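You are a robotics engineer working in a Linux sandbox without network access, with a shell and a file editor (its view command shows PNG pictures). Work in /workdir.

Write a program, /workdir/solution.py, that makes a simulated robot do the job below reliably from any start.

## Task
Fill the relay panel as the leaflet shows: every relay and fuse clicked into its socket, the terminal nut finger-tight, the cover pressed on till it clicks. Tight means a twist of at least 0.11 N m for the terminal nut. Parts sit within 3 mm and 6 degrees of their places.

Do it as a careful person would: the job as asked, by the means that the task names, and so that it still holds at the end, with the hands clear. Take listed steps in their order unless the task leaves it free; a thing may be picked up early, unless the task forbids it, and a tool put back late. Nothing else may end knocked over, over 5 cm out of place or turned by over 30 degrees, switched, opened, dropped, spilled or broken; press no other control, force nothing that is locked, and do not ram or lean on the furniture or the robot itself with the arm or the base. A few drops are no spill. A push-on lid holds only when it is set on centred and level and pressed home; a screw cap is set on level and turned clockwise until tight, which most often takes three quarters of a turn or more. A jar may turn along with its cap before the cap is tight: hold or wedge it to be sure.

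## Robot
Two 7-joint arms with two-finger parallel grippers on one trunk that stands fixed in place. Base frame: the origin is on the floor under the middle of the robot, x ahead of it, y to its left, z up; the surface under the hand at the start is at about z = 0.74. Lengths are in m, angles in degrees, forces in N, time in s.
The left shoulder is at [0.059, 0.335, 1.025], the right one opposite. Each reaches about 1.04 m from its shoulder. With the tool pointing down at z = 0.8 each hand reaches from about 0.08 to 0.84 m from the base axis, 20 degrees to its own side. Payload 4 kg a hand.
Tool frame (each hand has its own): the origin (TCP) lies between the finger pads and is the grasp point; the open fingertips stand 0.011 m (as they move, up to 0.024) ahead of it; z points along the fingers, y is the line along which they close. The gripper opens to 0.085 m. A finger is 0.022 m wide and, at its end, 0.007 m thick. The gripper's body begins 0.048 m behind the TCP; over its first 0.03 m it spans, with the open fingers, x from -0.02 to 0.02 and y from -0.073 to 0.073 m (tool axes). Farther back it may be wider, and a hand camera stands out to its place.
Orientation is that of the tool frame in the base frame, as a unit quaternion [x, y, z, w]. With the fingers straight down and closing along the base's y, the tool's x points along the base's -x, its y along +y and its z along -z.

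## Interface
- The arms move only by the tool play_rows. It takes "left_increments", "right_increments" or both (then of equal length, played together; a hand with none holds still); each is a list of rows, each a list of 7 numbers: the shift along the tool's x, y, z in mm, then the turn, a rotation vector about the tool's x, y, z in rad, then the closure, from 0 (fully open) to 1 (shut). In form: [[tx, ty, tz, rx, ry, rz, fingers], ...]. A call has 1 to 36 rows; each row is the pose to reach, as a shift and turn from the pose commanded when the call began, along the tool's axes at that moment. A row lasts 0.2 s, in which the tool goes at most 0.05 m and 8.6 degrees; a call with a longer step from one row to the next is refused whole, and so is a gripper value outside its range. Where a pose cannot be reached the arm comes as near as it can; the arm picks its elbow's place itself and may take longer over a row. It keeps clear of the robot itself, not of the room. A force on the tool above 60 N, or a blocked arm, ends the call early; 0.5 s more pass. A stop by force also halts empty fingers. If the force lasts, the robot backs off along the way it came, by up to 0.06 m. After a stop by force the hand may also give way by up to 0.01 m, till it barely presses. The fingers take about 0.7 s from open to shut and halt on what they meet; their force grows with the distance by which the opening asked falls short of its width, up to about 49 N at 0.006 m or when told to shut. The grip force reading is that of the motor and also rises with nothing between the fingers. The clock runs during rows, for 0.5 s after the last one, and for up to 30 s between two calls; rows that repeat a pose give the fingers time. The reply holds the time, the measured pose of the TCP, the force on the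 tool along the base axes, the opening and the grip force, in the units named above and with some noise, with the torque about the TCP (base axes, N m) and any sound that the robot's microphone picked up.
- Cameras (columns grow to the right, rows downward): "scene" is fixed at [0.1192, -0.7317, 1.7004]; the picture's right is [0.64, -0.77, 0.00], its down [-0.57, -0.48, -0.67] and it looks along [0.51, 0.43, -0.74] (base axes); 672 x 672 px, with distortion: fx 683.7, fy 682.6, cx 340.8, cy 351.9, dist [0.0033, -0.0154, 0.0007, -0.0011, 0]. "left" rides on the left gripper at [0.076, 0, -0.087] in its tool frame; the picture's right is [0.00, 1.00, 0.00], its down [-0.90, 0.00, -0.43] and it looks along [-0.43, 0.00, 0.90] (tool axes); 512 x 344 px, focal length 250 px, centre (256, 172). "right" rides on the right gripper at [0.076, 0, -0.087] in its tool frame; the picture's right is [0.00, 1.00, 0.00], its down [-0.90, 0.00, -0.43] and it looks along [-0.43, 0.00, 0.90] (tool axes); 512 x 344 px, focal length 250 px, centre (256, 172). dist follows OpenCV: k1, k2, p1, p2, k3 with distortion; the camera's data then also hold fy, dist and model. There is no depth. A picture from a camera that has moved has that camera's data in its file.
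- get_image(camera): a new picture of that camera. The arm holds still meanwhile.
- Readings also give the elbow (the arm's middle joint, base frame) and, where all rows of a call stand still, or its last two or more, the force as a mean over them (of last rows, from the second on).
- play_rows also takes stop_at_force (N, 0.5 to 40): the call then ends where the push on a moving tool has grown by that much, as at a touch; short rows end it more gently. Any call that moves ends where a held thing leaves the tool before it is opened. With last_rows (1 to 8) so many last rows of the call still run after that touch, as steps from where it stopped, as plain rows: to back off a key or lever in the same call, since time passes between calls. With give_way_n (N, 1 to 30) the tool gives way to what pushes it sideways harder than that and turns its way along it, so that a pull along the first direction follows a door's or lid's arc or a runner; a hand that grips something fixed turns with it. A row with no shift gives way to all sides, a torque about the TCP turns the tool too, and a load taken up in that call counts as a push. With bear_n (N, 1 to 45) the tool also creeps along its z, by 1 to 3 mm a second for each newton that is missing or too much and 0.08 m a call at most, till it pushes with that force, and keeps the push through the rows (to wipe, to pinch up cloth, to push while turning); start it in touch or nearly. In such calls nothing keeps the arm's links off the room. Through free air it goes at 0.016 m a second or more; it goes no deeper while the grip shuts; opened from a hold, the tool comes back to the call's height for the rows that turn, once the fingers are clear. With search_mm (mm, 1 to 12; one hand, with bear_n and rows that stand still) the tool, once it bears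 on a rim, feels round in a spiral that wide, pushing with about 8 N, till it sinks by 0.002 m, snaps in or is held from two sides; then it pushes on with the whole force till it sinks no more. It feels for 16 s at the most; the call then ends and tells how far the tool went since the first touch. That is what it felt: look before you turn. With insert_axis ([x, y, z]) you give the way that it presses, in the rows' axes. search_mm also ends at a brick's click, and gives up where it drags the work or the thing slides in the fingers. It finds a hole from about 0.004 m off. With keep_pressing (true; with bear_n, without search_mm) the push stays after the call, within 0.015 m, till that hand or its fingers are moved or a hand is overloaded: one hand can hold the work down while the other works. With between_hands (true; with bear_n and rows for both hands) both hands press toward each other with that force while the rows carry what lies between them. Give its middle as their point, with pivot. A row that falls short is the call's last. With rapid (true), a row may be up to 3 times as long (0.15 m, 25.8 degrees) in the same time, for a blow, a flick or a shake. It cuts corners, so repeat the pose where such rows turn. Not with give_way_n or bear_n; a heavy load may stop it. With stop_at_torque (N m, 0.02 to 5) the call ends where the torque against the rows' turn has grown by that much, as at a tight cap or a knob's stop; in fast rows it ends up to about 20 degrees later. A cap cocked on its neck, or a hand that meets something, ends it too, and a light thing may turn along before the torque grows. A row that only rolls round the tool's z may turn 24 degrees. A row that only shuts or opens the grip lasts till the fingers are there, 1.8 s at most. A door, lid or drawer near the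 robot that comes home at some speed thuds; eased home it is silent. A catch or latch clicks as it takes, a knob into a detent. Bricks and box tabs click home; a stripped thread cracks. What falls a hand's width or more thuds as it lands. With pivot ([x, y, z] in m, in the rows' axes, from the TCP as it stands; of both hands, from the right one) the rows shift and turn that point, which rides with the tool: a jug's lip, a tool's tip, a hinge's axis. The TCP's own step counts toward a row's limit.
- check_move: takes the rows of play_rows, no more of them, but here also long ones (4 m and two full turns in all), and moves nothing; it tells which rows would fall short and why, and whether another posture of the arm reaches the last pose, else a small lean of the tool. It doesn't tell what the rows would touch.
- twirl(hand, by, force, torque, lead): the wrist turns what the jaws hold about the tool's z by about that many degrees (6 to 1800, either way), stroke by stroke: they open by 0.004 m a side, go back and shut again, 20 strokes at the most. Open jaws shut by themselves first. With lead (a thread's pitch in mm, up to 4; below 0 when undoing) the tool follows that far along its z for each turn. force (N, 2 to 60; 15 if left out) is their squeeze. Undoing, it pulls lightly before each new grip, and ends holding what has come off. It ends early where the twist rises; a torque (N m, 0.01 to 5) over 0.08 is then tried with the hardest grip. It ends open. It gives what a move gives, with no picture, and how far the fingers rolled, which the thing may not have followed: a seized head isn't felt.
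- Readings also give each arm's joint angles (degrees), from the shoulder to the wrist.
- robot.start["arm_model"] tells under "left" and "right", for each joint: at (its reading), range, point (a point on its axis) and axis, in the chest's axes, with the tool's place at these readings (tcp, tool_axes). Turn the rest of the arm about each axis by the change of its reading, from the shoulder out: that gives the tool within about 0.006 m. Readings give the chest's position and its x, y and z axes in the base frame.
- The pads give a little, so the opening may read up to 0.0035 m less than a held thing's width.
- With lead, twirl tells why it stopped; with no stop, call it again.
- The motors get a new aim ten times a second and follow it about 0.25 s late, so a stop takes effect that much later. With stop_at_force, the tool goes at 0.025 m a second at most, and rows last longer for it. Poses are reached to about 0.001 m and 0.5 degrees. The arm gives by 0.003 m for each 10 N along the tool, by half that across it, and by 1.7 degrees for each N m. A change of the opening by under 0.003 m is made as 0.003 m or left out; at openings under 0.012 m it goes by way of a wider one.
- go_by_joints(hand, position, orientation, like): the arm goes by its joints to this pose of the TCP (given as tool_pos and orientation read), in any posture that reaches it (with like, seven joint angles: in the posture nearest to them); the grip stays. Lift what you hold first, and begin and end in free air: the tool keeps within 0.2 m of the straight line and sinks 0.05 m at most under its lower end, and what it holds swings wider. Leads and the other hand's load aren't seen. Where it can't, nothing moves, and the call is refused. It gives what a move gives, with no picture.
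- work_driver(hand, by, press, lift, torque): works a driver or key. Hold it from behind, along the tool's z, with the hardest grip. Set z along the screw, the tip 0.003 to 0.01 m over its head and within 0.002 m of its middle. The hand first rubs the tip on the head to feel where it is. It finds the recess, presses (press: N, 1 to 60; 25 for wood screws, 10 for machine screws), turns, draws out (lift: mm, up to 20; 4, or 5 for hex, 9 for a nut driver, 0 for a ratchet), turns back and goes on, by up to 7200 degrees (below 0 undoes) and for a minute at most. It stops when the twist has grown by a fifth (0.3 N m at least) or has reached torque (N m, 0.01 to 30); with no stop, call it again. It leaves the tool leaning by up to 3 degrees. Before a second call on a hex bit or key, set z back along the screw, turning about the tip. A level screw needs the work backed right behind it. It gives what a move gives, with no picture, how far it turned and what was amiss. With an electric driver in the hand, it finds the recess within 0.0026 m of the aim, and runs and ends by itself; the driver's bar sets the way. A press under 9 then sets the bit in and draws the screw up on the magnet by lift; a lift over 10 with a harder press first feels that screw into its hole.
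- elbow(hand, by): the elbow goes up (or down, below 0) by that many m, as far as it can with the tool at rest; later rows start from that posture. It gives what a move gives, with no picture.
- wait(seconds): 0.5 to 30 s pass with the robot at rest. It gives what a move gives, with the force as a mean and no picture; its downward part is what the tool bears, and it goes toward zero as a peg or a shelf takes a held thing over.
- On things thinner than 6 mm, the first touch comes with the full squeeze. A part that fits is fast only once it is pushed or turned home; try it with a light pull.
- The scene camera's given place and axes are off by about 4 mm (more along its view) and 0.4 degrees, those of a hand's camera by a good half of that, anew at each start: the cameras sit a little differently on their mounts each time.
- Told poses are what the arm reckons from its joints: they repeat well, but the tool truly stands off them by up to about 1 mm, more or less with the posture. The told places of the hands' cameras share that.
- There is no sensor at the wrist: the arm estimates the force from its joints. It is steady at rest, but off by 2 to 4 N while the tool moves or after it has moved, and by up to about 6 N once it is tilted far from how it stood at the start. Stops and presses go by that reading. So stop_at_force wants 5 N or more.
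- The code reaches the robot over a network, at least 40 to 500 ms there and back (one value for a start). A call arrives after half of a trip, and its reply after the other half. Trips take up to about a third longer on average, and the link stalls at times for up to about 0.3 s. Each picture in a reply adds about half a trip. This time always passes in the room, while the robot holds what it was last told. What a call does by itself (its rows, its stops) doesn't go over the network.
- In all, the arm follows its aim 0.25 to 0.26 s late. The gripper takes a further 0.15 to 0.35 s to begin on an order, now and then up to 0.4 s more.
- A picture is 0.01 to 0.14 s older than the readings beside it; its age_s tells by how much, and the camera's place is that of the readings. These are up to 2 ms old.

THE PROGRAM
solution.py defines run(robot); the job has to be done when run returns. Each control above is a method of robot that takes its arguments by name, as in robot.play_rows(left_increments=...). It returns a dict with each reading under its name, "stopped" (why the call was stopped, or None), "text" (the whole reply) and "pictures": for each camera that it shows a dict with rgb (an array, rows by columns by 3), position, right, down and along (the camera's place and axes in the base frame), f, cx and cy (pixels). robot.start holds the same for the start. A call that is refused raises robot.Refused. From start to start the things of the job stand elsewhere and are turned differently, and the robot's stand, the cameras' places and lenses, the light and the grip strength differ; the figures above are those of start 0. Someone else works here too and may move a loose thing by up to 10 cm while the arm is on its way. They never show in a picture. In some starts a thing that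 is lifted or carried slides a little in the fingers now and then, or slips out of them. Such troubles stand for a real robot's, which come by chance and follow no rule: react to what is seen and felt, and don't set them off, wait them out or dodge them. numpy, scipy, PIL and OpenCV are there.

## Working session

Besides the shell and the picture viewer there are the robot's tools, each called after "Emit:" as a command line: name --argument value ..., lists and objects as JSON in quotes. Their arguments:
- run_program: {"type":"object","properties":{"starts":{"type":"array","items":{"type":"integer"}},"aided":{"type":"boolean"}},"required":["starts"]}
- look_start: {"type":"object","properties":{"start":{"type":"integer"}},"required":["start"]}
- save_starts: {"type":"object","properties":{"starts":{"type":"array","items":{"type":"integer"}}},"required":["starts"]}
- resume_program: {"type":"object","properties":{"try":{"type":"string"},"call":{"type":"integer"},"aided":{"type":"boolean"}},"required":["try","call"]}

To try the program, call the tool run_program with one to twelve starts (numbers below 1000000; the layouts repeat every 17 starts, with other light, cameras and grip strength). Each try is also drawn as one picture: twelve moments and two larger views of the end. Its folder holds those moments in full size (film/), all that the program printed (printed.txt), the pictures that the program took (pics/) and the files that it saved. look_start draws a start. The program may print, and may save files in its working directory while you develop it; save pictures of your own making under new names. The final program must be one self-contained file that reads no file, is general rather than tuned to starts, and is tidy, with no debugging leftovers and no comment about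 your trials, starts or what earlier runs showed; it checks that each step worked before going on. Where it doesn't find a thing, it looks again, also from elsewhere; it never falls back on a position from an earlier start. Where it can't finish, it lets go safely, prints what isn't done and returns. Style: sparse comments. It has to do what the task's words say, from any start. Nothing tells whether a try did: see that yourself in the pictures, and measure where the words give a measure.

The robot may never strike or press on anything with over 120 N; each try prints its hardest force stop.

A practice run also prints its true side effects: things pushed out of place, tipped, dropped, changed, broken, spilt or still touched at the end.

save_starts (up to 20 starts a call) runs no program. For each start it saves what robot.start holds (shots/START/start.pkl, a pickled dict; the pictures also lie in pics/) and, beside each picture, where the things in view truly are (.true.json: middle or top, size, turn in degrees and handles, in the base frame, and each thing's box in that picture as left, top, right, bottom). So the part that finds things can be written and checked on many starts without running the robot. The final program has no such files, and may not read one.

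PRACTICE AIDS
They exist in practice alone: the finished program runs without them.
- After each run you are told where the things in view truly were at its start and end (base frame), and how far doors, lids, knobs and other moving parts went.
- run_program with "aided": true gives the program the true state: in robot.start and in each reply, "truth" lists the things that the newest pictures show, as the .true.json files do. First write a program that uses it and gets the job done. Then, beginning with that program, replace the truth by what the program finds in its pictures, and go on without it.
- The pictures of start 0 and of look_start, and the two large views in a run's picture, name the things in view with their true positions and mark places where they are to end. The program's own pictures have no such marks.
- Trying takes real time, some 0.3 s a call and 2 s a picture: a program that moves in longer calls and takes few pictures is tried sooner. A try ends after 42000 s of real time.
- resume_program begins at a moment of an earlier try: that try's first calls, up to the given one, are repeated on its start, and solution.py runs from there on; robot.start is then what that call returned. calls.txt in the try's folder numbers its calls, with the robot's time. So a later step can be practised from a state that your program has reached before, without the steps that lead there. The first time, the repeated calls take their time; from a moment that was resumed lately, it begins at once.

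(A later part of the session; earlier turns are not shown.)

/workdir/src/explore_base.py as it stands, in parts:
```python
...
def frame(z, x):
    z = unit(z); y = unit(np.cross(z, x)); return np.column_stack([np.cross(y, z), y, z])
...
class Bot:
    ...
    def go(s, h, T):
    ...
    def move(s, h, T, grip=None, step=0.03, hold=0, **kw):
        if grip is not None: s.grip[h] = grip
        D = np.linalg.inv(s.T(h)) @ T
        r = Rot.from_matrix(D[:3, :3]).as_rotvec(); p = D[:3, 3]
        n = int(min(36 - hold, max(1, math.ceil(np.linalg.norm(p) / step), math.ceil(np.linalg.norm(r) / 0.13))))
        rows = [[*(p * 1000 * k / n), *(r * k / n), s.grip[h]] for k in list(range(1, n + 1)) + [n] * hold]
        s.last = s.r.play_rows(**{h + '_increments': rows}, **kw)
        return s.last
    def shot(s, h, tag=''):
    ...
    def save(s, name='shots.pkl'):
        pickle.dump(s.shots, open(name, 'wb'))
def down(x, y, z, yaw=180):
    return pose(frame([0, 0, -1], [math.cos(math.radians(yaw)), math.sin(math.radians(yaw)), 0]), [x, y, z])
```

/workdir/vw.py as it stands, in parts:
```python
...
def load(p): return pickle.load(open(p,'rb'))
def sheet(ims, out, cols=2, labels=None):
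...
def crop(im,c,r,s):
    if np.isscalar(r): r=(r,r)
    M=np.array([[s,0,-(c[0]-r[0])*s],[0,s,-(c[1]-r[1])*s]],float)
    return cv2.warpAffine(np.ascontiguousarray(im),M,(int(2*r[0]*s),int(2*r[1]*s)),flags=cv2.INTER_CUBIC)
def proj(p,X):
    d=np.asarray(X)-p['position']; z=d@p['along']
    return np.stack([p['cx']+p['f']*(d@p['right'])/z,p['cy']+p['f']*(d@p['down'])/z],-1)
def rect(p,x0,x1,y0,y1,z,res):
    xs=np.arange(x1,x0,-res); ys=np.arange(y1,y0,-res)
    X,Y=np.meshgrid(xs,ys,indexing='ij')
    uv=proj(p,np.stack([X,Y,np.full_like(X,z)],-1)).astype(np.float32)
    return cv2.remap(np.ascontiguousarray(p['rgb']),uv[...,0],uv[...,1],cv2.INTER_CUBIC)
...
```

View /workdir/v/a.png

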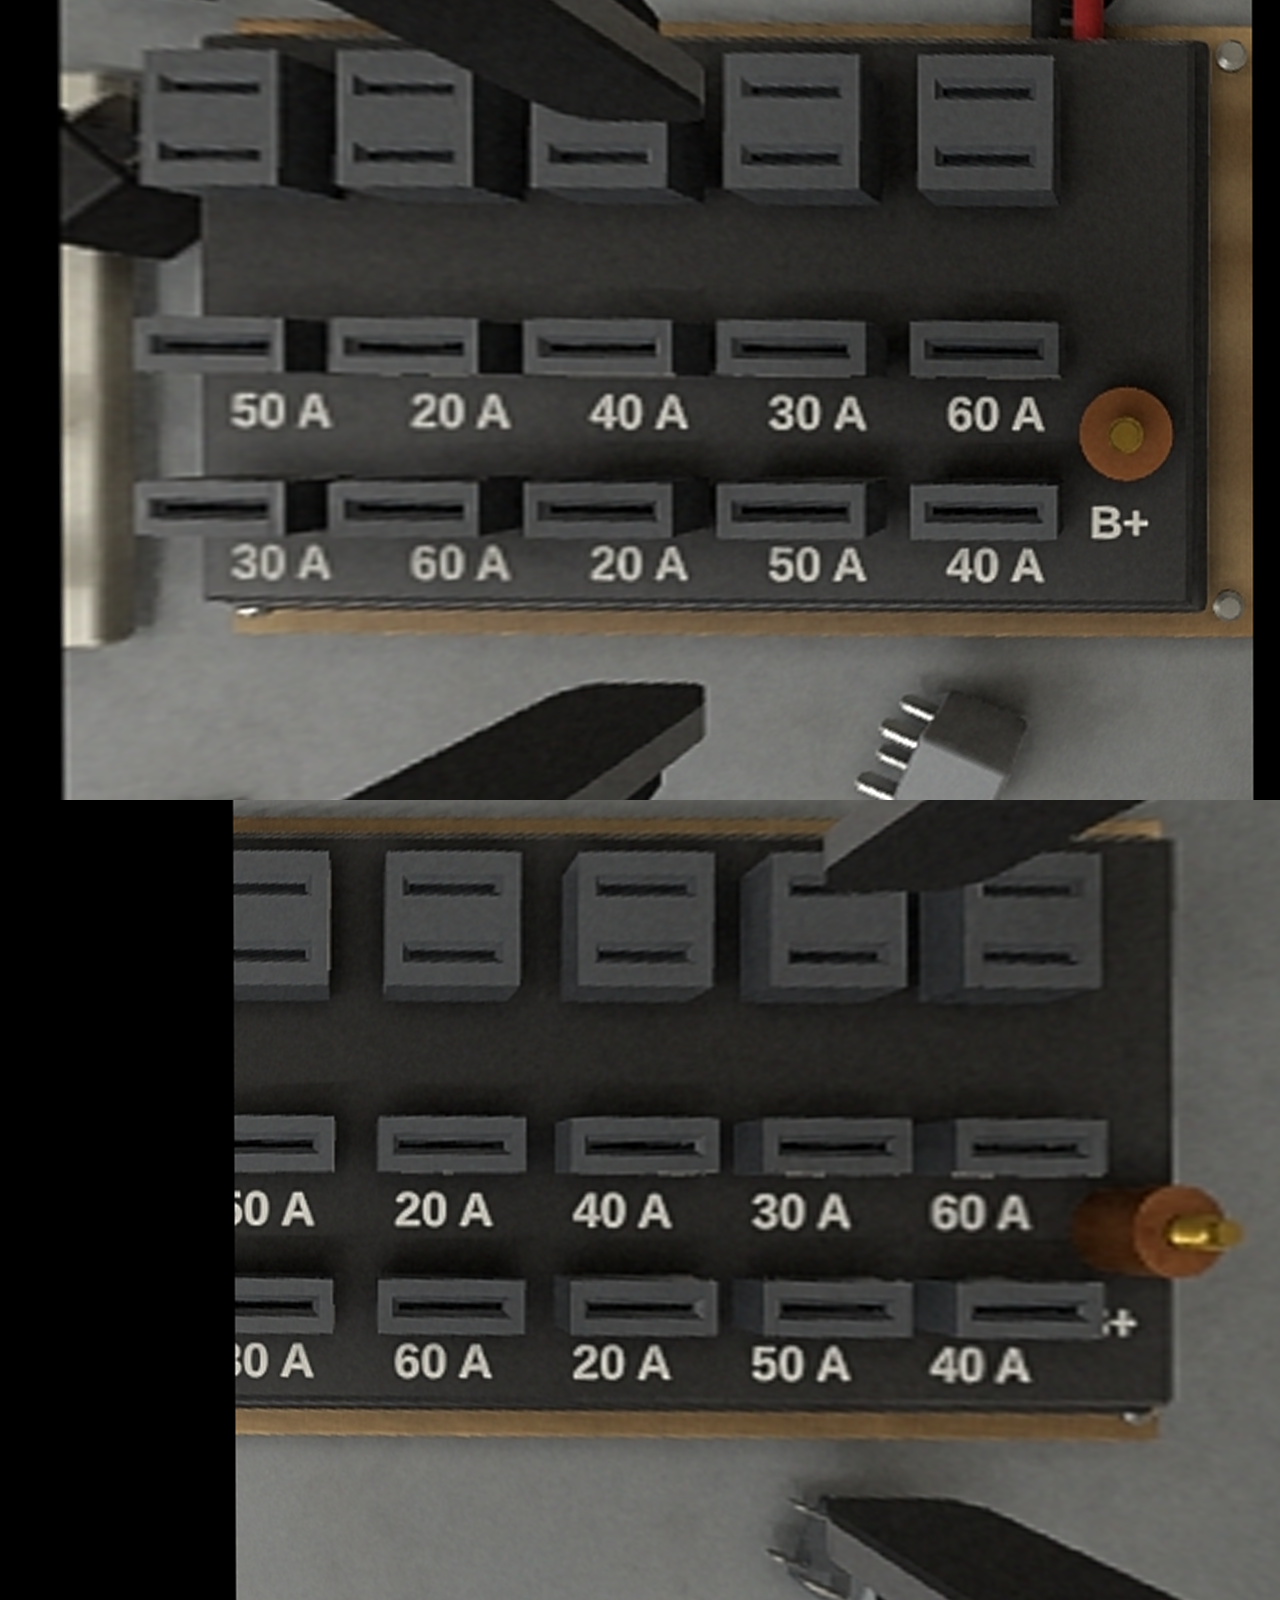

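```bash
cd /workdir; cat > ba.py <<'EOF'
import numpy as np, cv2, pickle
from scipy.optimize import least_squares
from scipy.spatial.transform import Rotation as Rot
from vw import *
def pose(R,p):
    T=np.eye(4);T[:3,:3]=R;T[:3,3]=p;return T
def ex(v): return pose(Rot.from_rotvec(v[3:6]).as_matrix(),v[:3])
def camT(p): return pose(np.column_stack([p['right'],p['down'],p['along']]),p['position'])
def rectE(cx,cy,hx,hy,z,n=(4,4),inset=.8):
    o=[]
    for s in(-1,1):
        for t in np.linspace(-inset,inset,n[1]): o.append([cx+s*hx,cy+t*hy,z,0,1,0])
        for t in np.linspace(-inset,inset,n[0]): o.append([cx+t*hx,cy+s*hy,z,1,0,0])
    return o
def circE(cx,cy,r,z,n=16):
    return [[cx+r*np.cos(a),cy+r*np.sin(a),z,-np.sin(a),np.cos(a),0] for a in np.linspace(0,2*np.pi,n,endpoint=False)]
def blocked(P,C,boxes,eps=6e-4):
    D=C-P; out=np.zeros(len(P),bool)
    for lo,hi in boxes:
        a=(np.array(lo)+eps-P)/D;b=(np.array(hi)-eps-P)/D
        t0=np.minimum(a,b).max(1);t1=np.maximum(a,b).min(1)
        out|=(t1>t0)&(t1>0)&(t0<1)
    return out
FM=np.ones((344,512),np.uint8)
for s in(1,-1):
    cv2.fillPoly(FM,[np.array([(256-s*(256-x),y) for x,y in[(138,210),(172,210),(174,252),(142,318),(145,344),(0,344),(0,292),(60,282),(108,238)]],np.int32)],0)
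def pr(T,f,k1,X):
    c=(X-T[:3,3])@T[:3,:3]; n=c[:,:2]/c[:,2:]; n=n*(1+k1*(n**2).sum(1,keepdims=True))
    return n*f+(256,172)
def fit(S,model,d0,fixed=(),iters=(5,3,2,2,1.5),draw=None,perview=True):
    d=dict(d0); names=[k for k in d if k not in fixed]
    ims=[cv2.GaussianBlur(p['rgb'].astype(np.float32),(0,0),.6) for p in S]
    cams=sorted({p['cam'] for p in S})
    he=np.zeros((len(cams),8)); pv=np.zeros((len(S),6))
    def geo(d,he,pv):
        E,boxes=model(d); E=np.array(E)*[.001,.001,.001,1,1,1]
        M=ex(np.array([d['X']*.001,d['Y']*.001,d['Z']*.001,*np.radians([d.get('RX',0),d.get('RY',0),d['A']])]))
        Ts=[np.linalg.inv(M)@camT(p)@ex(he[cams.index(p['cam']),:6]*.001+pv[i]*.001) for i,p in enumerate(S)]
        return E,[(np.array(a)*.001,np.array(b)*.001) for a,b in boxes],Ts
    for r in iters:
        E,boxes,Ts=geo(d,he,pv); obs=[]
        for p,im,T in zip(S,ims,Ts):
            h=he[cams.index(p['cam'])]; f=p['f']+h[6]; k1=h[7]*.001
            uv=pr(T,f,k1,E[:,:3]); t=pr(T,f,k1,E[:,:3]+1e-4*E[:,3:])-uv; n=t[:,::-1]*(1,-1); n/=np.linalg.norm(n,axis=1)[:,None]+1e-12
            ok=(uv>4).all(1)&(uv<(507,339)).all(1)&~blocked(E[:,:3],T[:3,3],boxes)&(((E[:,:3]-T[:3,3])@T[:3,2])>0.02)
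            ok[ok]&=FM[uv[ok,1].astype(int),uv[ok,0].astype(int)]>0
            ix=np.nonzero(ok)[0]
            if len(ix)==0: obs.append((ix,np.zeros((0,2)),np.zeros((0,2)),np.zeros(0))); continue
            s=np.arange(-r-1,r+1.01,.25); Q=(uv[ix,None]+s[None,:,None]*n[ix,None]).astype(np.float32)
            I=cv2.remap(im,Q[...,0],Q[...,1],cv2.INTER_CUBIC); g=np.linalg.norm(I[:,4:]-I[:,:-4],axis=2); s=s[2:-2]
            pk=(g[:,1:-1]>g[:,2:])&(g[:,1:-1]>=g[:,:-2])
            sc=np.where(pk,np.minimum(g[:,1:-1],25)*np.exp(-.5*(s[1:-1]/r*1.5)**2),0); j=sc.argmax(1)+1; a=np.arange(len(ix))
            off=s[j]+.25*.5*(g[a,j-1]-g[a,j+1])/(g[a,j-1]-2*g[a,j]+g[a,j+1]-1e-9)
            good=sc.max(1)>4
            obs.append((ix[good],(uv[ix]+off[:,None]*n[ix])[good],n[ix][good],np.minimum(g[a,j],25)[good]/25))
        def res(x):
            dd=dict(d); dd.update(zip(names,x)); k=len(names); h=x[k:k+he.size].reshape(he.shape); v=x[k+he.size:].reshape(-1,6) if perview else pv
            E,_,Ts=geo(dd,h,v); o=[]
            for p,T,(ix,q,n,w) in zip(S,Ts,obs):
                hh=h[cams.index(p['cam'])]
                o.append(((pr(T,p['f']+hh[6],hh[7]*.001,E[ix,:3])-q)*n).sum(1)*w)
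            return np.concatenate(o+[(h/[10,10,10,15,15,15,3,10]).ravel(),(v/[.7,.7,.7,2,2,2]*.5).ravel(),(x[:k]-[d0[n] for n in names])*.03])
        x=np.r_[[d[k] for k in names],he.ravel(),pv.ravel() if perview else []]
        sol=least_squares(res,x,loss='soft_l1',f_scale=.3,max_nfev=8); x=sol.x; k=len(names)
        d.update(zip(names,x)); he=x[k:k+he.size].reshape(he.shape)
        if perview: pv=x[k+he.size:].reshape(-1,6)
        print('r',r,'n',sum(len(o[0]) for o in obs),'med',np.median(np.abs(sol.fun)).round(3))
    print({k:round(float(v),2) for k,v in d.items()}); print('he',he.round(2)); print(pv.round(1))
    if draw:
        E,boxes,Ts=geo(d,he,pv); out=[]
        for i in draw:
            p=S[i];h=he[cams.index(p['cam'])]; im=cv2.resize(p['rgb'],None,fx=2,fy=2,interpolation=cv2.INTER_CUBIC)
            ok=~blocked(E[:,:3],Ts[i][:3,3],boxes)
            for u in pr(Ts[i],p['f']+h[6],h[7]*.001,E[ok,:3]): cv2.circle(im,tuple(np.clip((u*2+.5)*16,-1e6,1e6).astype(int)),14,(0,255,0),-1,cv2.LINE_AA,4)
            out.append(im)
        sheet(out,'v/a.png',1)
    return d,he
EOF
cat > t1.py <<'EOF'
from ba import *
S=load('runs/003_start0/shots.pkl')
def model(d):
    E=rectE(0,0,d['wx'],d['wy'],d['wz'],(14,24),.95); B=[((-d['wx'],-d['wy'],0),(d['wx'],d['wy'],d['wz']))]
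    B.append(((-67,-136,0),(67,136,d['bz']-.5)))
    for k in range(5):
        y=d['y0']+(2-k)*d['pitch']
        for x in(d['x1'],d['x2']):
            E+=rectE(x,y,d['fx'],d['fy'],d['sz'],(2,5),.7); B.append(((x-d['fx'],y-d['fy'],0),(x+d['fx'],y+d['fy'],d['sz'])))
        x=d['x3'];E+=rectE(x,y,d['rx'],d['ry'],d['rz'],(5,5)); B.append(((x-d['rx'],y-d['ry'],0),(x+d['rx'],y+d['ry'],d['rz'])))
    E+=circE(d['sx'],d['sy'],d['br'],d['bossz'],24)
    return E,B
d=dict(X=612.5,Y=-209.5,Z=740,A=-.3,wx=80,wy=150,wz=8,bz=34,y0=14,pitch=46,x1=-40,x2=-2,x3=52,fx=6.5,fy=17.5,rx=16,ry=16,sz=47,rz=47,sx=-20.5,sy=-112,br=10,bossz=52)
fit([S[i] for i in range(1,10)],model,d,fixed=('Z','bz'),draw=[3,8])
EOF
time python3 t1.py
```

```text
r 5 n 2052 med 0.26
r 3 n 2050 med 0.129
r 2 n 2079 med 0.12
r 2 n 2078 med 0.116
r 1.5 n 2079 med 0.118
{'X': 613.12, 'Y': -210.51, 'Z': 740.0, 'A': -0.15, 'wx': 82.13, 'wy': 149.72, 'wz': 9.52, 'bz': 34.0, 'y0': 13.7, 'pitch': 45.98, 'x1': -39.3, 'x2': -0.36, 'x3': 53.74, 'fx': 6.62, 'fy': 17.62, 'rx': 16.05, 'ry': 16.16, 'sz': 44.82, 'rz': 44.78, 'sx': -20.33, 'sy': -112.28, 'br': 11.05, 'bossz': 45.79}
he [[-0.83 -0.04 -0.96  3.88  3.22 -1.02  0.31 -0.37]]
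[[-0.1  0.3 -0.2  1.3  0.6 -0.1]
 [-0.2 -0.  -0.2 -0.4  1.5  0.3]
 [ 0.  -0.   0.1  0.9 -0.6  0.6]
 [ 0.1 -0.6 -0.1 -0.1 -0.5 -1.1]
 [ 0.1  0.  -0.  -0.5 -0.4  0.5]
 [ 0.  -0.1  0.3  0.5  0.  -0. ]
 [-0.1  0.  -0.1 -0.3  0.8  0.3]
 [ 0.   0.2  0.1 -1.2  0.4  0. ]
 [ 0.2 -0.   0.2  0.1 -1.5 -1.1]]
real	0m4.434s
user	0m6.827s
sys	0m0.213s
```

View /workdir/v/a.png

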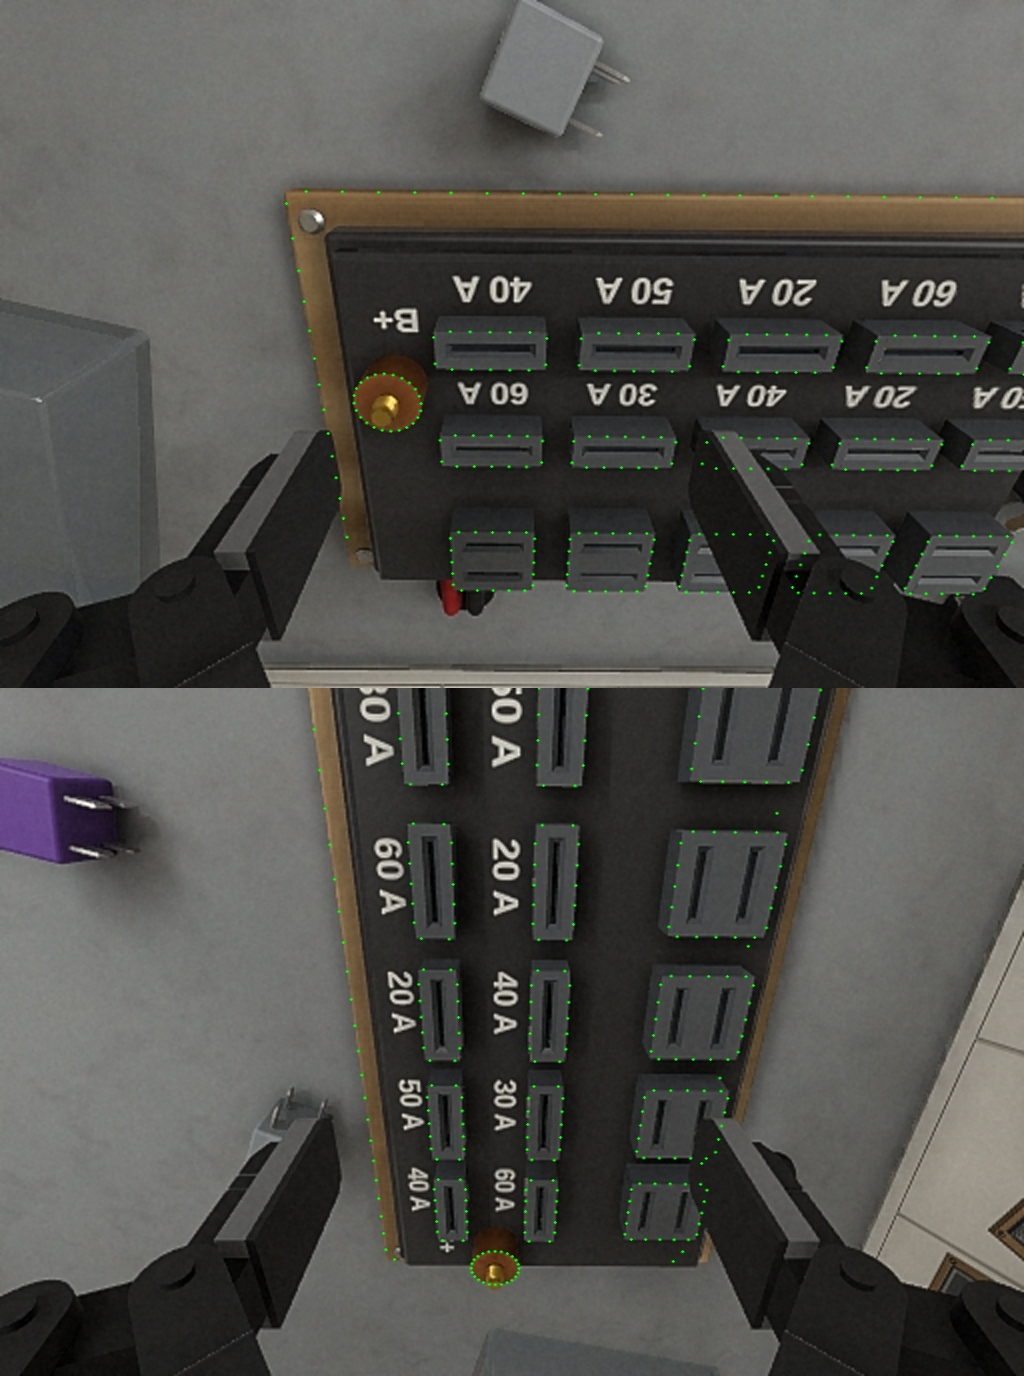

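```bash
cd /workdir; python3 - <<'EOF'
t=open('ba.py').read()
t=t.replace("draw=None,perview=True):","draw=None,perview=True,hw=1,out='v/a.png',zoom=None):").replace("(h/[10,10,10,15,15,15,3,10]).ravel()","(hw*h/[10,10,10,15,15,15,3,10]).ravel()")
t=t.replace("        print('r',r,","        if r==iters[-1]: print('r',r,").replace("; print('he',he.round(2)); print(pv.round(1))","; print('he',he.round(1))")
t=t[:t.index("    if draw:")]+'''    res=[]
    if draw:
        E,boxes,Ts=geo(d,he,pv)
        for i in draw:
            p=S[i];h=he[cams.index(p['cam'])]
            ok=~blocked(E[:,:3],Ts[i][:3,3],boxes); U=pr(Ts[i],p['f']+h[6],h[7]*.001,E[ok,:3])
            c,r,s=(U.mean(0),zoom,200/zoom) if zoom else ((256,172),(256,172),1.5)
            im=crop(p['rgb'],c,r,s)
            for u in U: cv2.circle(im,tuple(np.clip((u-c+r)*s*16,-1e6,1e6).astype(int)),12,(0,255,255),-1,cv2.LINE_AA,4)
            res.append(im)
    return d,res
def fixcam(p,h):
    T=camT(p)@ex(np.array(h)*.001); q=dict(p); q['right'],q['down'],q['along'],q['position']=T[:3].T; return q
def boxE(lo,hi,n=5,inset=.75):
    lo=np.array(lo,float);hi=np.array(hi,float);c=(lo+hi)/2;h=(hi-lo)/2;o=[]
    for a in range(3):
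        b,e=(a+1)%3,(a+2)%3
        for s in(-1,1):
            for u in(-1,1):
                for t in np.linspace(-inset,inset,n):
                    v=np.zeros(3);v[a]=t;v[b]=s;v[e]=u; o.append([*(c+v*h),*np.eye(3)[a]])
    return o
'''
open('ba.py','w').write(t)
EOF
cat > t1.py <<'EOF'
from ba import *
S=load('runs/003_start0/shots.pkl')
S=[fixcam(p,[-0.83,-0.04,-0.96,3.88,3.22,-1.02]) if p['cam']=='right' else p for p in S]
def mk(bs,n=5):
    return sum([boxE(a,b,n) for a,b in bs],[]),bs
out=[]
# relay lying: x along pins, blades vertical
def relay(d):
    bs=[((-d['h'],-d['w'],-d['t']),(0,d['w'],d['t']))]
    E,_=mk(bs,7)
    for s in(-1,1):
        for u in(-1,1):
            b=((0,s*d['py']-.4,u*d['pz']-d['pw']),(d['pl'],s*d['py']+.4,u*d['pz']+d['pw'])); 
            for z in (b[0][2],b[1][2]): E+=[[x,s*d['py'],z,1,0,0] for x in(2,4,6,8)]
    return E,bs
d,o=fit([S[i] for i in (10,11,12,13)],relay,dict(X=448,Y=-134,Z=754,A=-14,h=26,w=14,t=14,py=8,pz=7.5,pw=3.1,pl=11),hw=30,iters=(4,3,2,1.5),draw=[1,2,3],zoom=50); out+=o
def fuse(d):
    bs=[((-d['h'],-d['w'],-d['t']),(0,d['w'],d['t'])),((-d['H'],-d['W'],-d['T']),(-d['h'],d['W'],d['T']))]
    for s in(-1,1): bs.append(((0,s*d['py']-d['pw'],-.4),(d['pl'],s*d['py']+d['pw'],.4)))
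    return mk(bs,5)
d,o=fit([S[i] for i in (19,20,21)],fuse,dict(X=461.5,Y=-44.5,Z=744,A=-70,RY=3,RX=0,h=18,H=21,w=14.3,W=14.6,t=3.8,T=4.5,py=8,pw=4,pl=12),hw=30,iters=(4,3,2,1.5,1),draw=[0,1,2],zoom=42); out+=o
sheet(out,'v/a.png',3)
def tray(d):
    E=rectE(0,0,d['wx'],d['wy'],d['wz'],(14,24),.95); B=[((-d['wx'],-d['wy'],0),(d['wx'],d['wy'],d['wz']))]
    for k in range(5):
        y=d['y0']+(2-k)*d['pitch']
        for x in(d['x1'],d['x2']):
            E+=rectE(x,y,d['fx'],d['fy'],d['sz'],(2,5),.7); B.append(((x-d['fx'],y-d['fy'],0),(x+d['fx'],y+d['fy'],d['sz'])))
        x=d['x3'];E+=rectE(x,y,d['rx'],d['ry'],d['sz'],(5,5)); B.append(((x-d['rx'],y-d['ry'],0),(x+d['rx'],y+d['ry'],d['sz'])))
    return E,B
sheet([rect(S[i],0.48,0.72,-0.06,0.26,0.747,0.0005) for i in (28,29,30)]+[rect(S[22],0.42,0.72,-0.72,-0.36,0.80,0.0006)],'v/b.png',2)
EOF
time python3 t1.py
```

```text
r 1.5 n 347 med 0.2
{'X': 447.87, 'Y': -134.49, 'Z': 756.17, 'A': -14.75, 'h': 24.57, 'w': 13.37, 't': 13.75, 'py': 8.02, 'pz': 5.83, 'pw': 3.13, 'pl': 11.0}
he [[ 0. -0.  0. -0. -0. -0. -0. -0.]]
r 1 n 567 med 0.218
{'X': 462.97, 'Y': -45.17, 'Z': 745.47, 'A': -70.29, 'RY': 0.99, 'RX': 0.36, 'h': 18.57, 'H': 21.52, 'w': 14.67, 'W': 14.72, 't': 2.53, 'T': 4.2, 'py': 8.2, 'pw': 4.08, 'pl': 11.29}
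he [[-0. -0. -0. -0.  0.  0. -0. -0.]]
real	0m3.413s
user	0m6.094s
sys	0m0.102s
```

View /workdir/v/a.png

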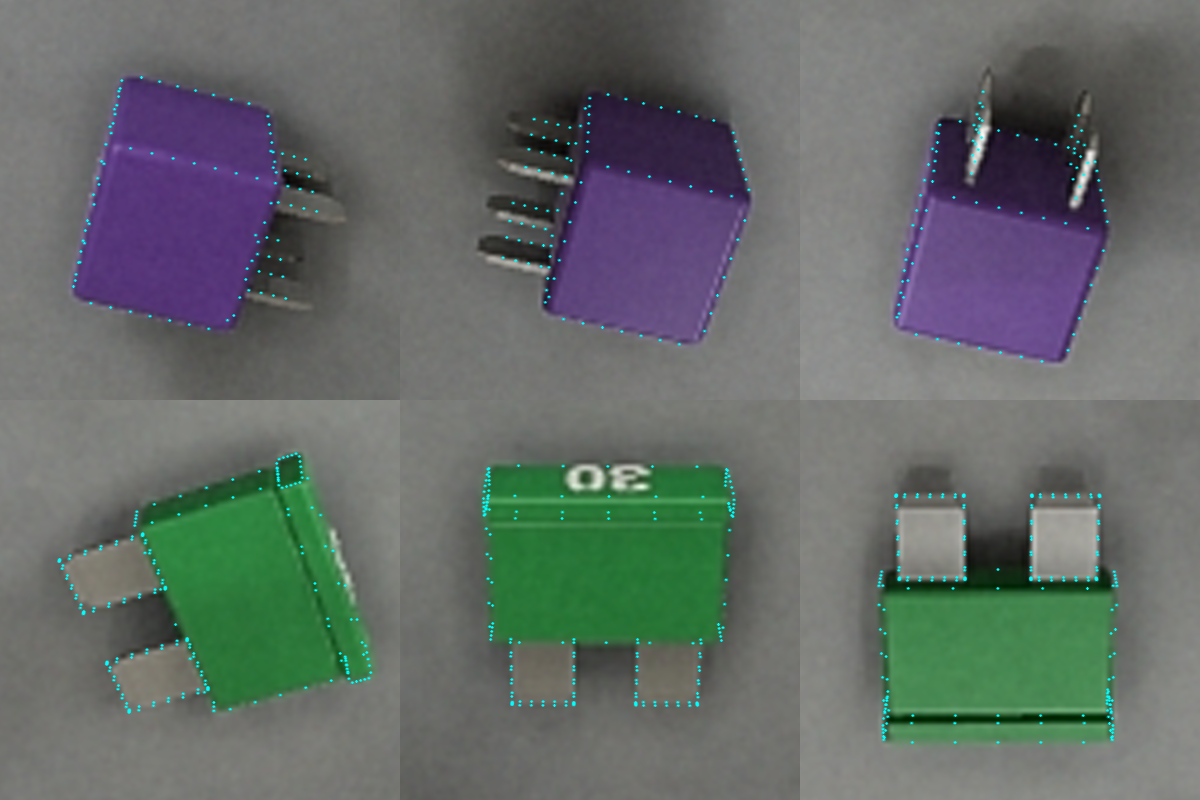

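View /workdir/v/b.png

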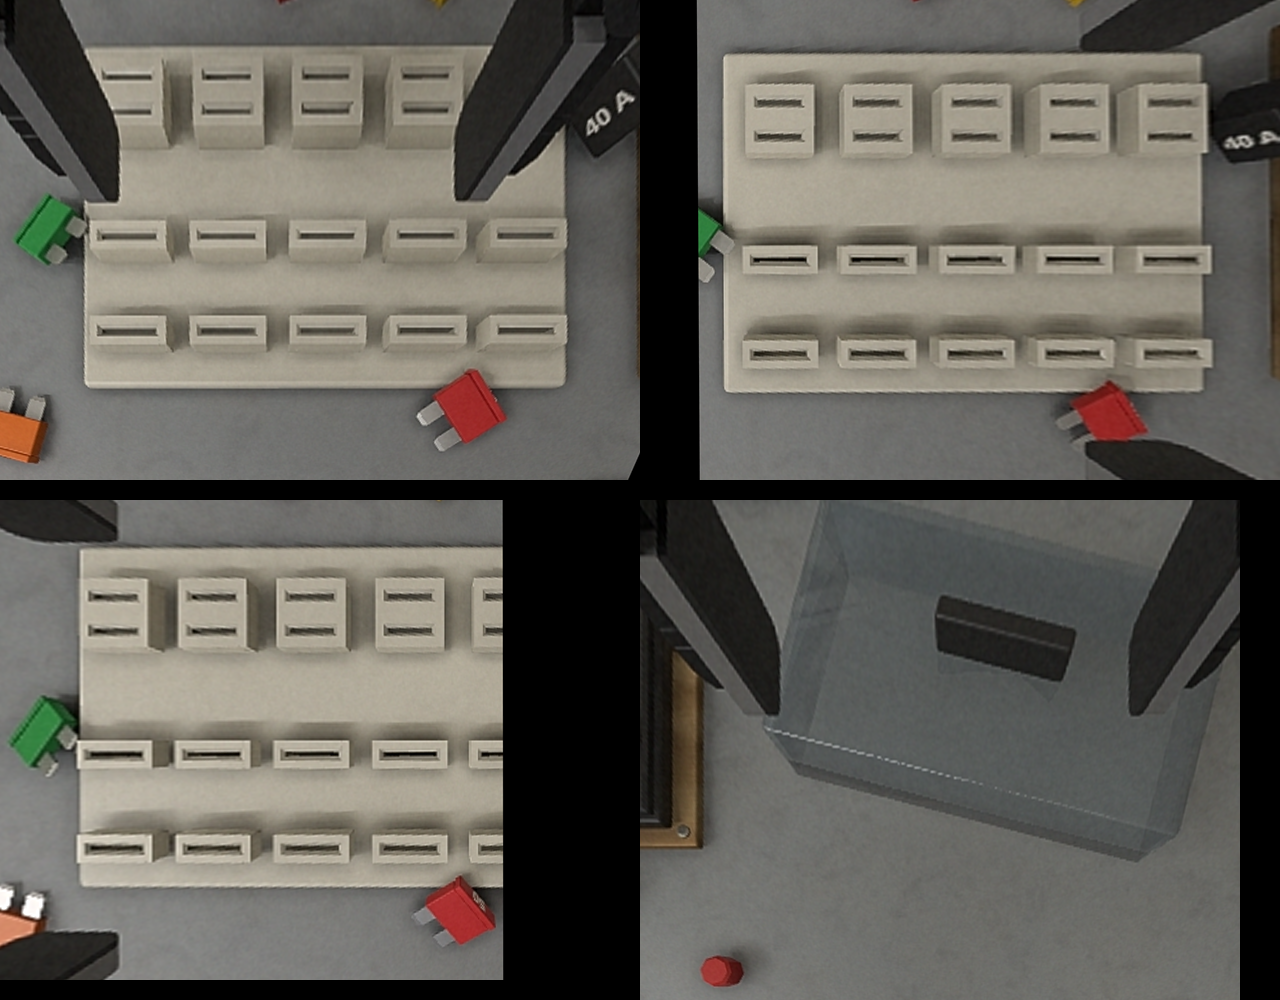

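```bash
cd /workdir && cat >> src/explore_base.py <<'EOF'
def tr(x=0, y=0, z=0): return pose(np.eye(3), [x, y, z])
def rz(a): return pose(Rot.from_euler('z', a, degrees=True).as_matrix(), [0, 0, 0])
def ry(a): return pose(Rot.from_euler('y', a, degrees=True).as_matrix(), [0, 0, 0])
def rx(a): return pose(Rot.from_euler('x', a, degrees=True).as_matrix(), [0, 0, 0])
def cl(w): return 1 - w / 0.085
def rep(b, h, tag, T=None):
    r = b.last; e = ''
    if T is not None:
        D = np.linalg.inv(T) @ b.T(h); e = (D[:3, 3] * 1000).round(1), np.degrees(Rot.from_matrix(D[:3, :3]).as_rotvec()).round(1)
    extra = [l for l in r['text'].split('\n') if not l.startswith(('left', 'right', 'chest', 'clock'))]
    print(tag, r['clock'], r[h + '_tool_pos'], 'F', r[h + '_contact_force'], 'w', r[h + '_gripper_width'], r[h + '_grasp_force'], e, r['stopped'], extra)
EOF
cat src/explore_base.py > solution.py; cat >> solution.py <<'EOF'

def run(robot):
    b = Bot(robot)
    PAN = tr(.6131, -.2105, .74) @ rz(-.15)
    for kind, xy, a, sock in [('fuse', (.463, -.0452), -70.3, (0, -.032)), ('relay', (.4479, -.1345), -14.6, (.054, .014))]:
        hgt, wid, mid = (.0216, .029, .0042) if kind == 'fuse' else (.026, .028, .014)
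        d = np.array([math.cos(math.radians(a)), math.sin(math.radians(a))])
        c = np.array(xy) - d * hgt / 2
        tipz = .7415 if kind == 'fuse' else .748
        G = down(c[0], c[1], tipz + .024, a)
        b.go('right', down(.42, -.35, .95))
        b.go('left', G @ tr(z=-.1))
        b.move('left', G @ tr(z=-.04), cl(.045)); rep(b, 'left', 'pre', G); b.shot('left')
        b.move('left', G, step=.01); rep(b, 'left', 'at', G); b.shot('left')
        b.move('left', G, 1.0); rep(b, 'left', 'shut', G); b.shot('left')
        b.move('left', G @ tr(z=-.12)); rep(b, 'left', 'up'); b.shot('left')
        off = tipz + .024 - .74 - mid
        H = pose(frame([0, -1, -1], [0, 1, -1]), [.42, 0, .88])
        b.go('left', H); rep(b, 'left', 'H', H); b.shot('left')
        B = H @ tr(z=off)
        deep = hgt / 2 - (.005 if kind == 'fuse' else .010)
        R = pose(frame([0, 1, -1], [-1, 0, 0]), B[:3, 3]) @ tr(z=deep - .024)
        b.go('right', R @ tr(z=-.08)); b.shot('right'); b.shot('left')
        b.move('right', R @ tr(z=-.03), cl(.026 if kind == 'fuse' else .044)); rep(b, 'right', 'pre', R); b.shot('right'); b.shot('left')
        b.move('right', R, step=.008); rep(b, 'right', 'at', R); b.shot('right'); b.shot('left')
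        b.move('right', R, 1.0); rep(b, 'right', 'shut', R); rep(b, 'left', 'giver', H); b.shot('right'); b.shot('left')
        b.move('left', b.T('left'), cl(.045)); rep(b, 'left', 'open', H); rep(b, 'right', 'holder', R)
        b.move('left', H @ tr(z=-.05)); b.shot('right'); b.shot('left')
        b.move('left', H @ tr(z=-.12), 0.); b.shot('left')
        b.move('left', down(.42, .25, .95)); rep(b, 'left', 'away')
        seat = hgt / 2 - deep + .024
        S = PAN @ down(sock[0], sock[1], .0437 + seat, 90 if kind == 'fuse' else 180)
        b.go('right', S @ tr(z=-.06)); b.move('right', S @ tr(z=-.016)); b.move('right', S @ tr(z=-.016)); rep(b, 'right', 'over', S); b.shot('right')
        b.move('right', S @ tr(z=.002), step=.001, stop_at_force=6); rep(b, 'right', 'touch', S); b.shot('right')
        b.last = robot.play_rows(right_increments=[[0, 0, 0, 0, 0, 0, 1]] * 5, bear_n=45, search_mm=4); rep(b, 'right', 'search', S); b.shot('right')
        b.move('right', b.T('right'), cl(wid + .004 if kind == 'relay' else .02)); rep(b, 'right', 'open', S)
        b.move('right', S @ tr(z=-.06)); b.shot('right')
        print([t for t in b.last['truth'] if abs(t['centre'][2] - .79) < .02])
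    b.save()
EOF
```

```text
(no output)
```

Emit:
run_program --starts '[0]' --aided true

```text
start 0: the program ran to its end; ended at 170 s after 84 calls; force stops 0; side effects: none; picture: runs/004_start0/film.png
truly, at the start (base frame, m): grey panel relay middle [0.786, 0.255, 0.754], turned -151.0 degrees; black panel relay middle [0.662, -0.042, 0.757], turned -90.0 degrees; purple panel relay middle [0.441, -0.132, 0.754], turned -14.0 degrees; black panel relay middle [0.735, -0.028, 0.754], turned 83.0 degrees; grey panel relay middle [0.496, -0.269, 0.754], turned 67.0 degrees; green thirty amp fuse middle [0.599, 0.232, 0.75], turned 144.0 degrees; blue sixty amp fuse middle [0.412, 0.003, 0.744], turned -109.0 degrees; yellow twenty amp fuse middle [0.337, 0.069, 0.744], turned 70.0 degrees; red fifty amp fuse middle [0.744, 0.116, 0.744], turned -66.0 degrees; orange forty amp fuse middle [0.6, 0.291, 0.744], turned -126.0 degrees; red fifty amp fuse middle [0.511, 0.034, 0.748], turned 38.0 degrees; yellow twenty amp fuse middle [0.742, 0.043, 0.744], turned -41.0 degrees; orange forty amp fuse middle [0.507, 0.256, 0.744], turned -105.0 degrees; green thirty amp fuse middle [0.46, -0.04, 0.744], turned -160.0 degrees; blue sixty amp fuse middle [0.442, 0.134, 0.744], turned 96.0 degrees; terminal nut middle [0.439, -0.379, 0.749], turned 174.0 degrees
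truly, at the end (base frame, m): black panel relay middle [0.662, -0.042, 0.757], turned -90.0 degrees; purple panel relay middle [0.666, -0.196, 0.79], turned 90.0 degrees; black panel relay middle [0.735, -0.028, 0.754], turned 83.0 degrees; grey panel relay middle [0.496, -0.269, 0.754], turned 67.0 degrees; green thirty amp fuse middle [0.599, 0.232, 0.75], turned 144.0 degrees; blue sixty amp fuse middle [0.412, 0.003, 0.744], turned -109.0 degrees; yellow twenty amp fuse middle [0.337, 0.069, 0.744], turned 70.0 degrees; orange forty amp fuse middle [0.6, 0.291, 0.744], turned -126.0 degrees; red fifty amp fuse middle [0.511, 0.034, 0.748], turned 38.0 degrees; yellow twenty amp fuse middle [0.742, 0.043, 0.744], turned -41.0 degrees; orange forty amp fuse middle [0.507, 0.256, 0.744], turned -105.0 degrees; green thirty amp fuse middle [0.612, -0.242, 0.788], turned -90.0 degrees; blue sixty amp fuse middle [0.442, 0.134, 0.744], turned 96.0 degrees; terminal nut middle [0.439, -0.379, 0.749], turned 174.0 degrees; relay panel cover middle [0.629, -0.576, 0.778], turned -104.0 degrees; relay panel leaflet middle [0.893, -0.218, 0.873], turned -90.0 degrees
-0.9, -0.6, 2.5] w 0.028 48.9 (array([-0.3,  0.5, -0.3]), array([-0.4, -0.2, -0.1])) None []
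giver 125.7 [0.4205, -0.0002, 0.8798] F [3.2, -2.9, -0.7] w 0.028 48.7 (array([0. , 0.5, 0.3]), array([-0. ,  0.2,  0.1])) None []
shot 31 0.4 
shot 32 0.4 
open 127.1 [0.42, 0.0007, 0.88] F [1.9, -2.1, 0.3] w 0.0448 0.0 (array([ 0.5,  0. , -0.5]), array([-0.1,  0.1,  0.1])) None []
holder 127.1 [0.4205, -0.0275, 0.8815] F [1.6, -0.6, 1.4] w 0.028 48.7 (array([-0.5, -0.4,  0.5]), array([-0.2, -0.3,  0. ])) None []
shot 33 0.6 
shot 34 0.3 
shot 35 0.4 
away 133.5 [0.4206, 0.2493, 0.95] F [-0.8, 0.1, 1.0] w 0.0848 0.1  None []
go right [ 0.667 -0.197  0.878] ik 0.0 [ -2.  56. -37.  58.  31.  75. 151.] [ -2.  56. -37.  58.  31.  75. 150.] err [-0.3  0.1  0.1] [ 0.11 -0.   -0.19] None dt 18.5 13.8
over 153.8 [0.6673, -0.1969, 0.8327] F [1.5, 0.2, 0.1] w 0.028 48.9 (array([ -0.2,  -0.3, -15. ]), array([-0.1,  0. , -0.4])) None []
shot 36 0.4 
touch 157.4 [0.6669, -0.1959, 0.8246] F [1.5, -1.1, -1.8] w 0.028 49.2 (array([ 0.2,  0.7, -6.9]), array([ 0.2,  0.3, -0.3])) stopped in row 15 (right hand): the force on the tool changed by as much as was asked; the commanded pose now lies on the row's line, as far along as the tool got ["stopped in row 15 (right hand): the force on the tool changed by as much as was asked; the commanded pose now lies on the row's line, as far along as the tool got"]
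shot 37 0.4 
search 166.8 [0.6664, -0.1966, 0.8181] F [-0.2, 0.7, -1.5] w 0.028 49.2 (array([ 0.7,  0. , -0.4]), array([-0.8, -0.3, -0.1])) stopped in row 5 (right hand): it sank and bears again, or is held from two sides; the commanded pose is now the measured one ['the right tool went since the first touch: [-0.0004, -0.0006, -0.0064]', 'heard: snap', 'stopped in row 5 (right hand): it sank and bears again, or is held from two sides; the commanded pose is now the measured one']
shot 38 0.5 
open 168.4 [0.6668, -0.1971, 0.8181] F [0.2, -0.7, 0.8] w 0.0316 0.1 (array([ 0.3, -0.5, -0.4]), array([-1.1, -0.7, -0.1])) None []
shot 39 0.4 
[{'name': 'purple panel relay', 'centre': [0.666, -0.196, 0.79], 'size': [0.028, 0.028, 0.038], 'yaw': 90.0, 'tilt': 1, 'foot_top_z': [0.771, 0.809]}, {'name': 'green thirty amp fuse', 'centre': [0.612, -0.242, 0.788], 'size': [0.029, 0.009, 0.033], 'yaw': -90.0, 'tilt': 0, 'foot_top_z': [0.772, 0.805]}, {'name': 'relay panel cover', 'centre': [0.629, -0.576, 0.778], 'size': [0.267, 0.157, 0.077], 'yaw': -104.0, 'tilt': 0, 'foot_top_z': [0.74, 0.817]}]
```

```bash
cd /workdir; grep -v '^shot' runs/004_start0/printed.txt | cut -c1-230 | head -36; python3 -c "
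from vw import *
S=load('runs/004_start0/shots.pkl')
ix=[3,5,7,9,10,11,13,14,16,19,27,36]
sheet([S[i]['rgb'] for i in ix],'v/a.png',3,ix)
"
```

```text
go right [ 0.42 -0.35  0.95] ik 0.0 [-30.  17. -34. 109.  11.  57. 172.] [-32.  17. -36. 109.  12.  57. 171.] err [-0.2  0.3  0.4] [ 0.    0.11 -0.11] None dt 2.2 1.0
go left [ 0.459 -0.035  0.866] ik 0.0 [ 27.  44. -28.  81.  22.  60.  11.] [ 28.  44. -27.  81.  22.  60.  12.] err [ 0.4 -0.1 -0. ] [-0.19  0.13 -0.32] None dt 8.4 3.9
pre 11.8 [0.4591, -0.0356, 0.806] F [-0.7, -0.7, 0.3] w 0.0452 0.1 (array([  0.4,   0.4, -40.5]), array([-0.3, -0.1, -0.3])) None []
at 13.6 [0.4598, -0.0351, 0.7648] F [1.6, 2.1, 0.8] w 0.0452 0.0 (array([ 0.2, -0.4,  0.7]), array([ 0.3,  0.1, -0.3])) None []
shut 15.3 [0.4594, -0.0353, 0.7659] F [1.1, 1.2, 1.5] w 0.0292 48.9 (array([ 0.3,  0.1, -0.4]), array([-0.2,  0.3,  0.3])) None []
up 16.8 [0.4591, -0.0352, 0.8859] F [3.0, 1.9, -0.4] w 0.0292 48.5  None []
go left [0.42 0.   0.88] ik 0.0 [ -5.  38. -32. 118. -64.  26. -50.] [ -4.  38. -30. 118. -64.  27. -50.] err [-0.1  0.2 -0.2] [-0.09 -0.1  -0.22] None dt 6.8 6.4
H 23.6 [0.4198, -0.0001, 0.8798] F [2.1, -0.1, -1.5] w 0.0292 48.8 (array([ 0.1, -0.2,  0.2]), array([0.1, 0.1, 0.2])) None []
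go right [ 0.42  -0.084  0.934] ik 0.0 [ -27.   32.  -43.  118.  -42.   36. -156.] [ -25.   31.  -39.  118.  -45.   38. -152.] err [-0.1 -0.  -0.3] [ 0.28 -0.04  0.11] None dt 17.2 13.4
pre 42.5 [0.4193, -0.0498, 0.8993] F [1.7, 0.9, -0.3] w 0.026 0.1 (array([  0.7,  -0.3, -30.7]), array([0.2, 0.1, 0. ])) None []
at 44.2 [0.421, -0.0272, 0.877] F [1.0, -0.6, 0.8] w 0.026 0.0 (array([-1. , -0.1,  1.1]), array([0.2, 0.2, 0.1])) None []
shut 45.7 [0.4205, -0.0286, 0.8781] F [1.5, 0.8, 2.0] w 0.0088 48.9 (array([-0.5, -0.3, -0.7]), array([ 0.1, -0. ,  0.1])) None []
giver 45.7 [0.4196, -0.0003, 0.8797] F [1.1, -1.1, -0.3] w 0.0292 49.1 (array([ 0. , -0.4,  0.4]), array([-0.1,  0.3,  0.1])) None []
open 47.2 [0.4201, 0.0, 0.8797] F [2.0, -0.7, 0.5] w 0.0452 0.0 (array([0.2, 0.1, 0.2]), array([0. , 0.3, 0. ])) None []
holder 47.2 [0.4205, -0.0286, 0.878] F [1.2, 0.9, -0.1] w 0.0088 48.2 (array([-0.5, -0.3, -0.6]), array([-0. , -0.1, -0.1])) None []
away 53.5 [0.42, 0.2502, 0.9504] F [0.5, -0.7, -0.8] w 0.0852 0.1  None []
go right [ 0.613 -0.242  0.873] ik 0.0 [ -9.  48. -36.  75.  29.  66.  61.] [ -9.  48. -35.  75.  28.  65.  61.] err [0.  0.1 0.4] [ 0.08  0.24 -0.25] None dt 13.8 11.3
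over 69.0 [0.613, -0.2424, 0.829] F [1.3, -0.4, -1.3] w 0.0088 48.8 (array([  0.1,  -0. , -16.3]), array([ 0.2,  0.3, -0.2])) None []
touch 72.1 [0.6128, -0.2427, 0.8213] F [0.0, -1.7, -0.8] w 0.0088 48.9 (array([-0.2, -0.2, -8.6]), array([0. , 0. , 0.2])) stopped in row 12 (right hand): the force on the tool changed by as much as was asked; the commanded pose n
search 75.6 [0.6124, -0.2429, 0.813] F [-0.8, 1.8, 2.3] w 0.0088 48.6 (array([-0.4, -0.6, -0.3]), array([-0.1, -0.2,  0.3])) stopped in row 5 (right hand): it sank and bears again, or is held from two sides; the commanded pose is 
open 77.1 [0.6132, -0.2432, 0.8122] F [1.1, 0.2, 0.5] w 0.0204 0.0 (array([-0.7,  0.2,  0.5]), array([-0. , -0.2,  0.3])) None []
[{'name': 'green thirty amp fuse', 'centre': [0.612, -0.242, 0.788], 'size': [0.029, 0.009, 0.033], 'yaw': -90.0, 'tilt': 0, 'foot_top_z': [0.772, 0.805]}, {'name': 'relay panel cover', 'centre': [0.629, -0.576, 0.778], 'size': [0
go right [ 0.42 -0.35  0.95] ik 0.0 [-30.  17. -34. 109.  11.  57. 172.] [-32.  17. -36. 109.  12.  57. 170.] err [-0.1  0.3  0.2] [-0.11  0.11 -0.34] None dt 6.5 2.9
go left [ 0.435 -0.131  0.872] ik 0.0 [ 38.  50. -28.  67.  23.  68. -51.] [ 37.  51. -29.  66.  24.  68. -51.] err [-0.1 -0.1  0. ] [0.13 0.1  0.12] None dt 7.0 4.0
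pre 93.0 [0.4355, -0.1309, 0.812] F [1.8, -0.7, 2.8] w 0.0452 0.0 (array([  0.1,  -0.4, -40. ]), array([-0.1, -0.1, -0.1])) None []
at 94.8 [0.4358, -0.1311, 0.7722] F [0.7, 1.4, 0.0] w 0.0452 0.0 (array([ 0.4, -0.2, -0.2]), array([0.2, 0.1, 0.2])) None []
shut 96.5 [0.4347, -0.1312, 0.7715] F [0.6, 1.4, 0.4] w 0.028 48.8 (array([-0.6,  0.1,  0.5]), array([0.2, 0.1, 0.2])) None []
up 98.3 [0.4353, -0.1307, 0.8923] F [-1.3, 3.2, 0.2] w 0.028 48.6  None []
go left [0.42 0.   0.88] ik 0.0 [ -5.  38. -32. 118. -64.  26. -50.] [ -5.  38. -32. 118. -63.  26. -51.] err [ 0.1 -0.1  0.1] [-0.03 -0.1  -0.07] None dt 5.3 4.4
H 103.6 [0.4201, -0.0, 0.8802] F [0.8, -3.4, 0.8] w 0.028 48.9 (array([-0.1,  0.1, -0.1]), array([0. , 0.1, 0.1])) None []
go right [ 0.42  -0.084  0.939] ik 0.0 [ -27.   31.  -43.  118.  -42.   37. -156.] [ -25.   30.  -39.  118.  -45.   38. -153.] err [ 0.1  0.  -0.1] [ 0.03  0.26 -0.02] None dt 17.2 12.3
pre 122.1 [0.4195, -0.0489, 0.9031] F [1.3, -0.2, 0.3] w 0.0444 0.0 (array([  0.5,  -0.2, -29.9]), array([ 0.1,  0.4, -0.1])) None []
at 123.9 [0.4198, -0.0274, 0.8826] F [1.7, 1.5, 0.0] w 0.0444 0.1 (array([ 0.2,  0.5, -0.2]), array([0.1, 0.1, 0.1])) None []
shut 125.7 [0.4203, -0.0274, 0.8827] F [-0.9, -0.6, 2.5] w 0.028 48.9 (array([-0.3,  0.5, -0.3]), array([-0.4, -0.2, -0.1])) None []
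giver 125.7 [0.4205, -0.0002, 0.8798] F [3.2, -2.9, -0.7] w 0.028 48.7 (array([0. , 0.5, 0.3]), array([-0. ,  0.2,  0.1])) None []
open 127.1 [0.42, 0.0007, 0.88] F [1.9, -2.1, 0.3] w 0.0448 0.0 (array([ 0.5,  0. , -0.5]), array([-0.1,  0.1,  0.1])) None []
```

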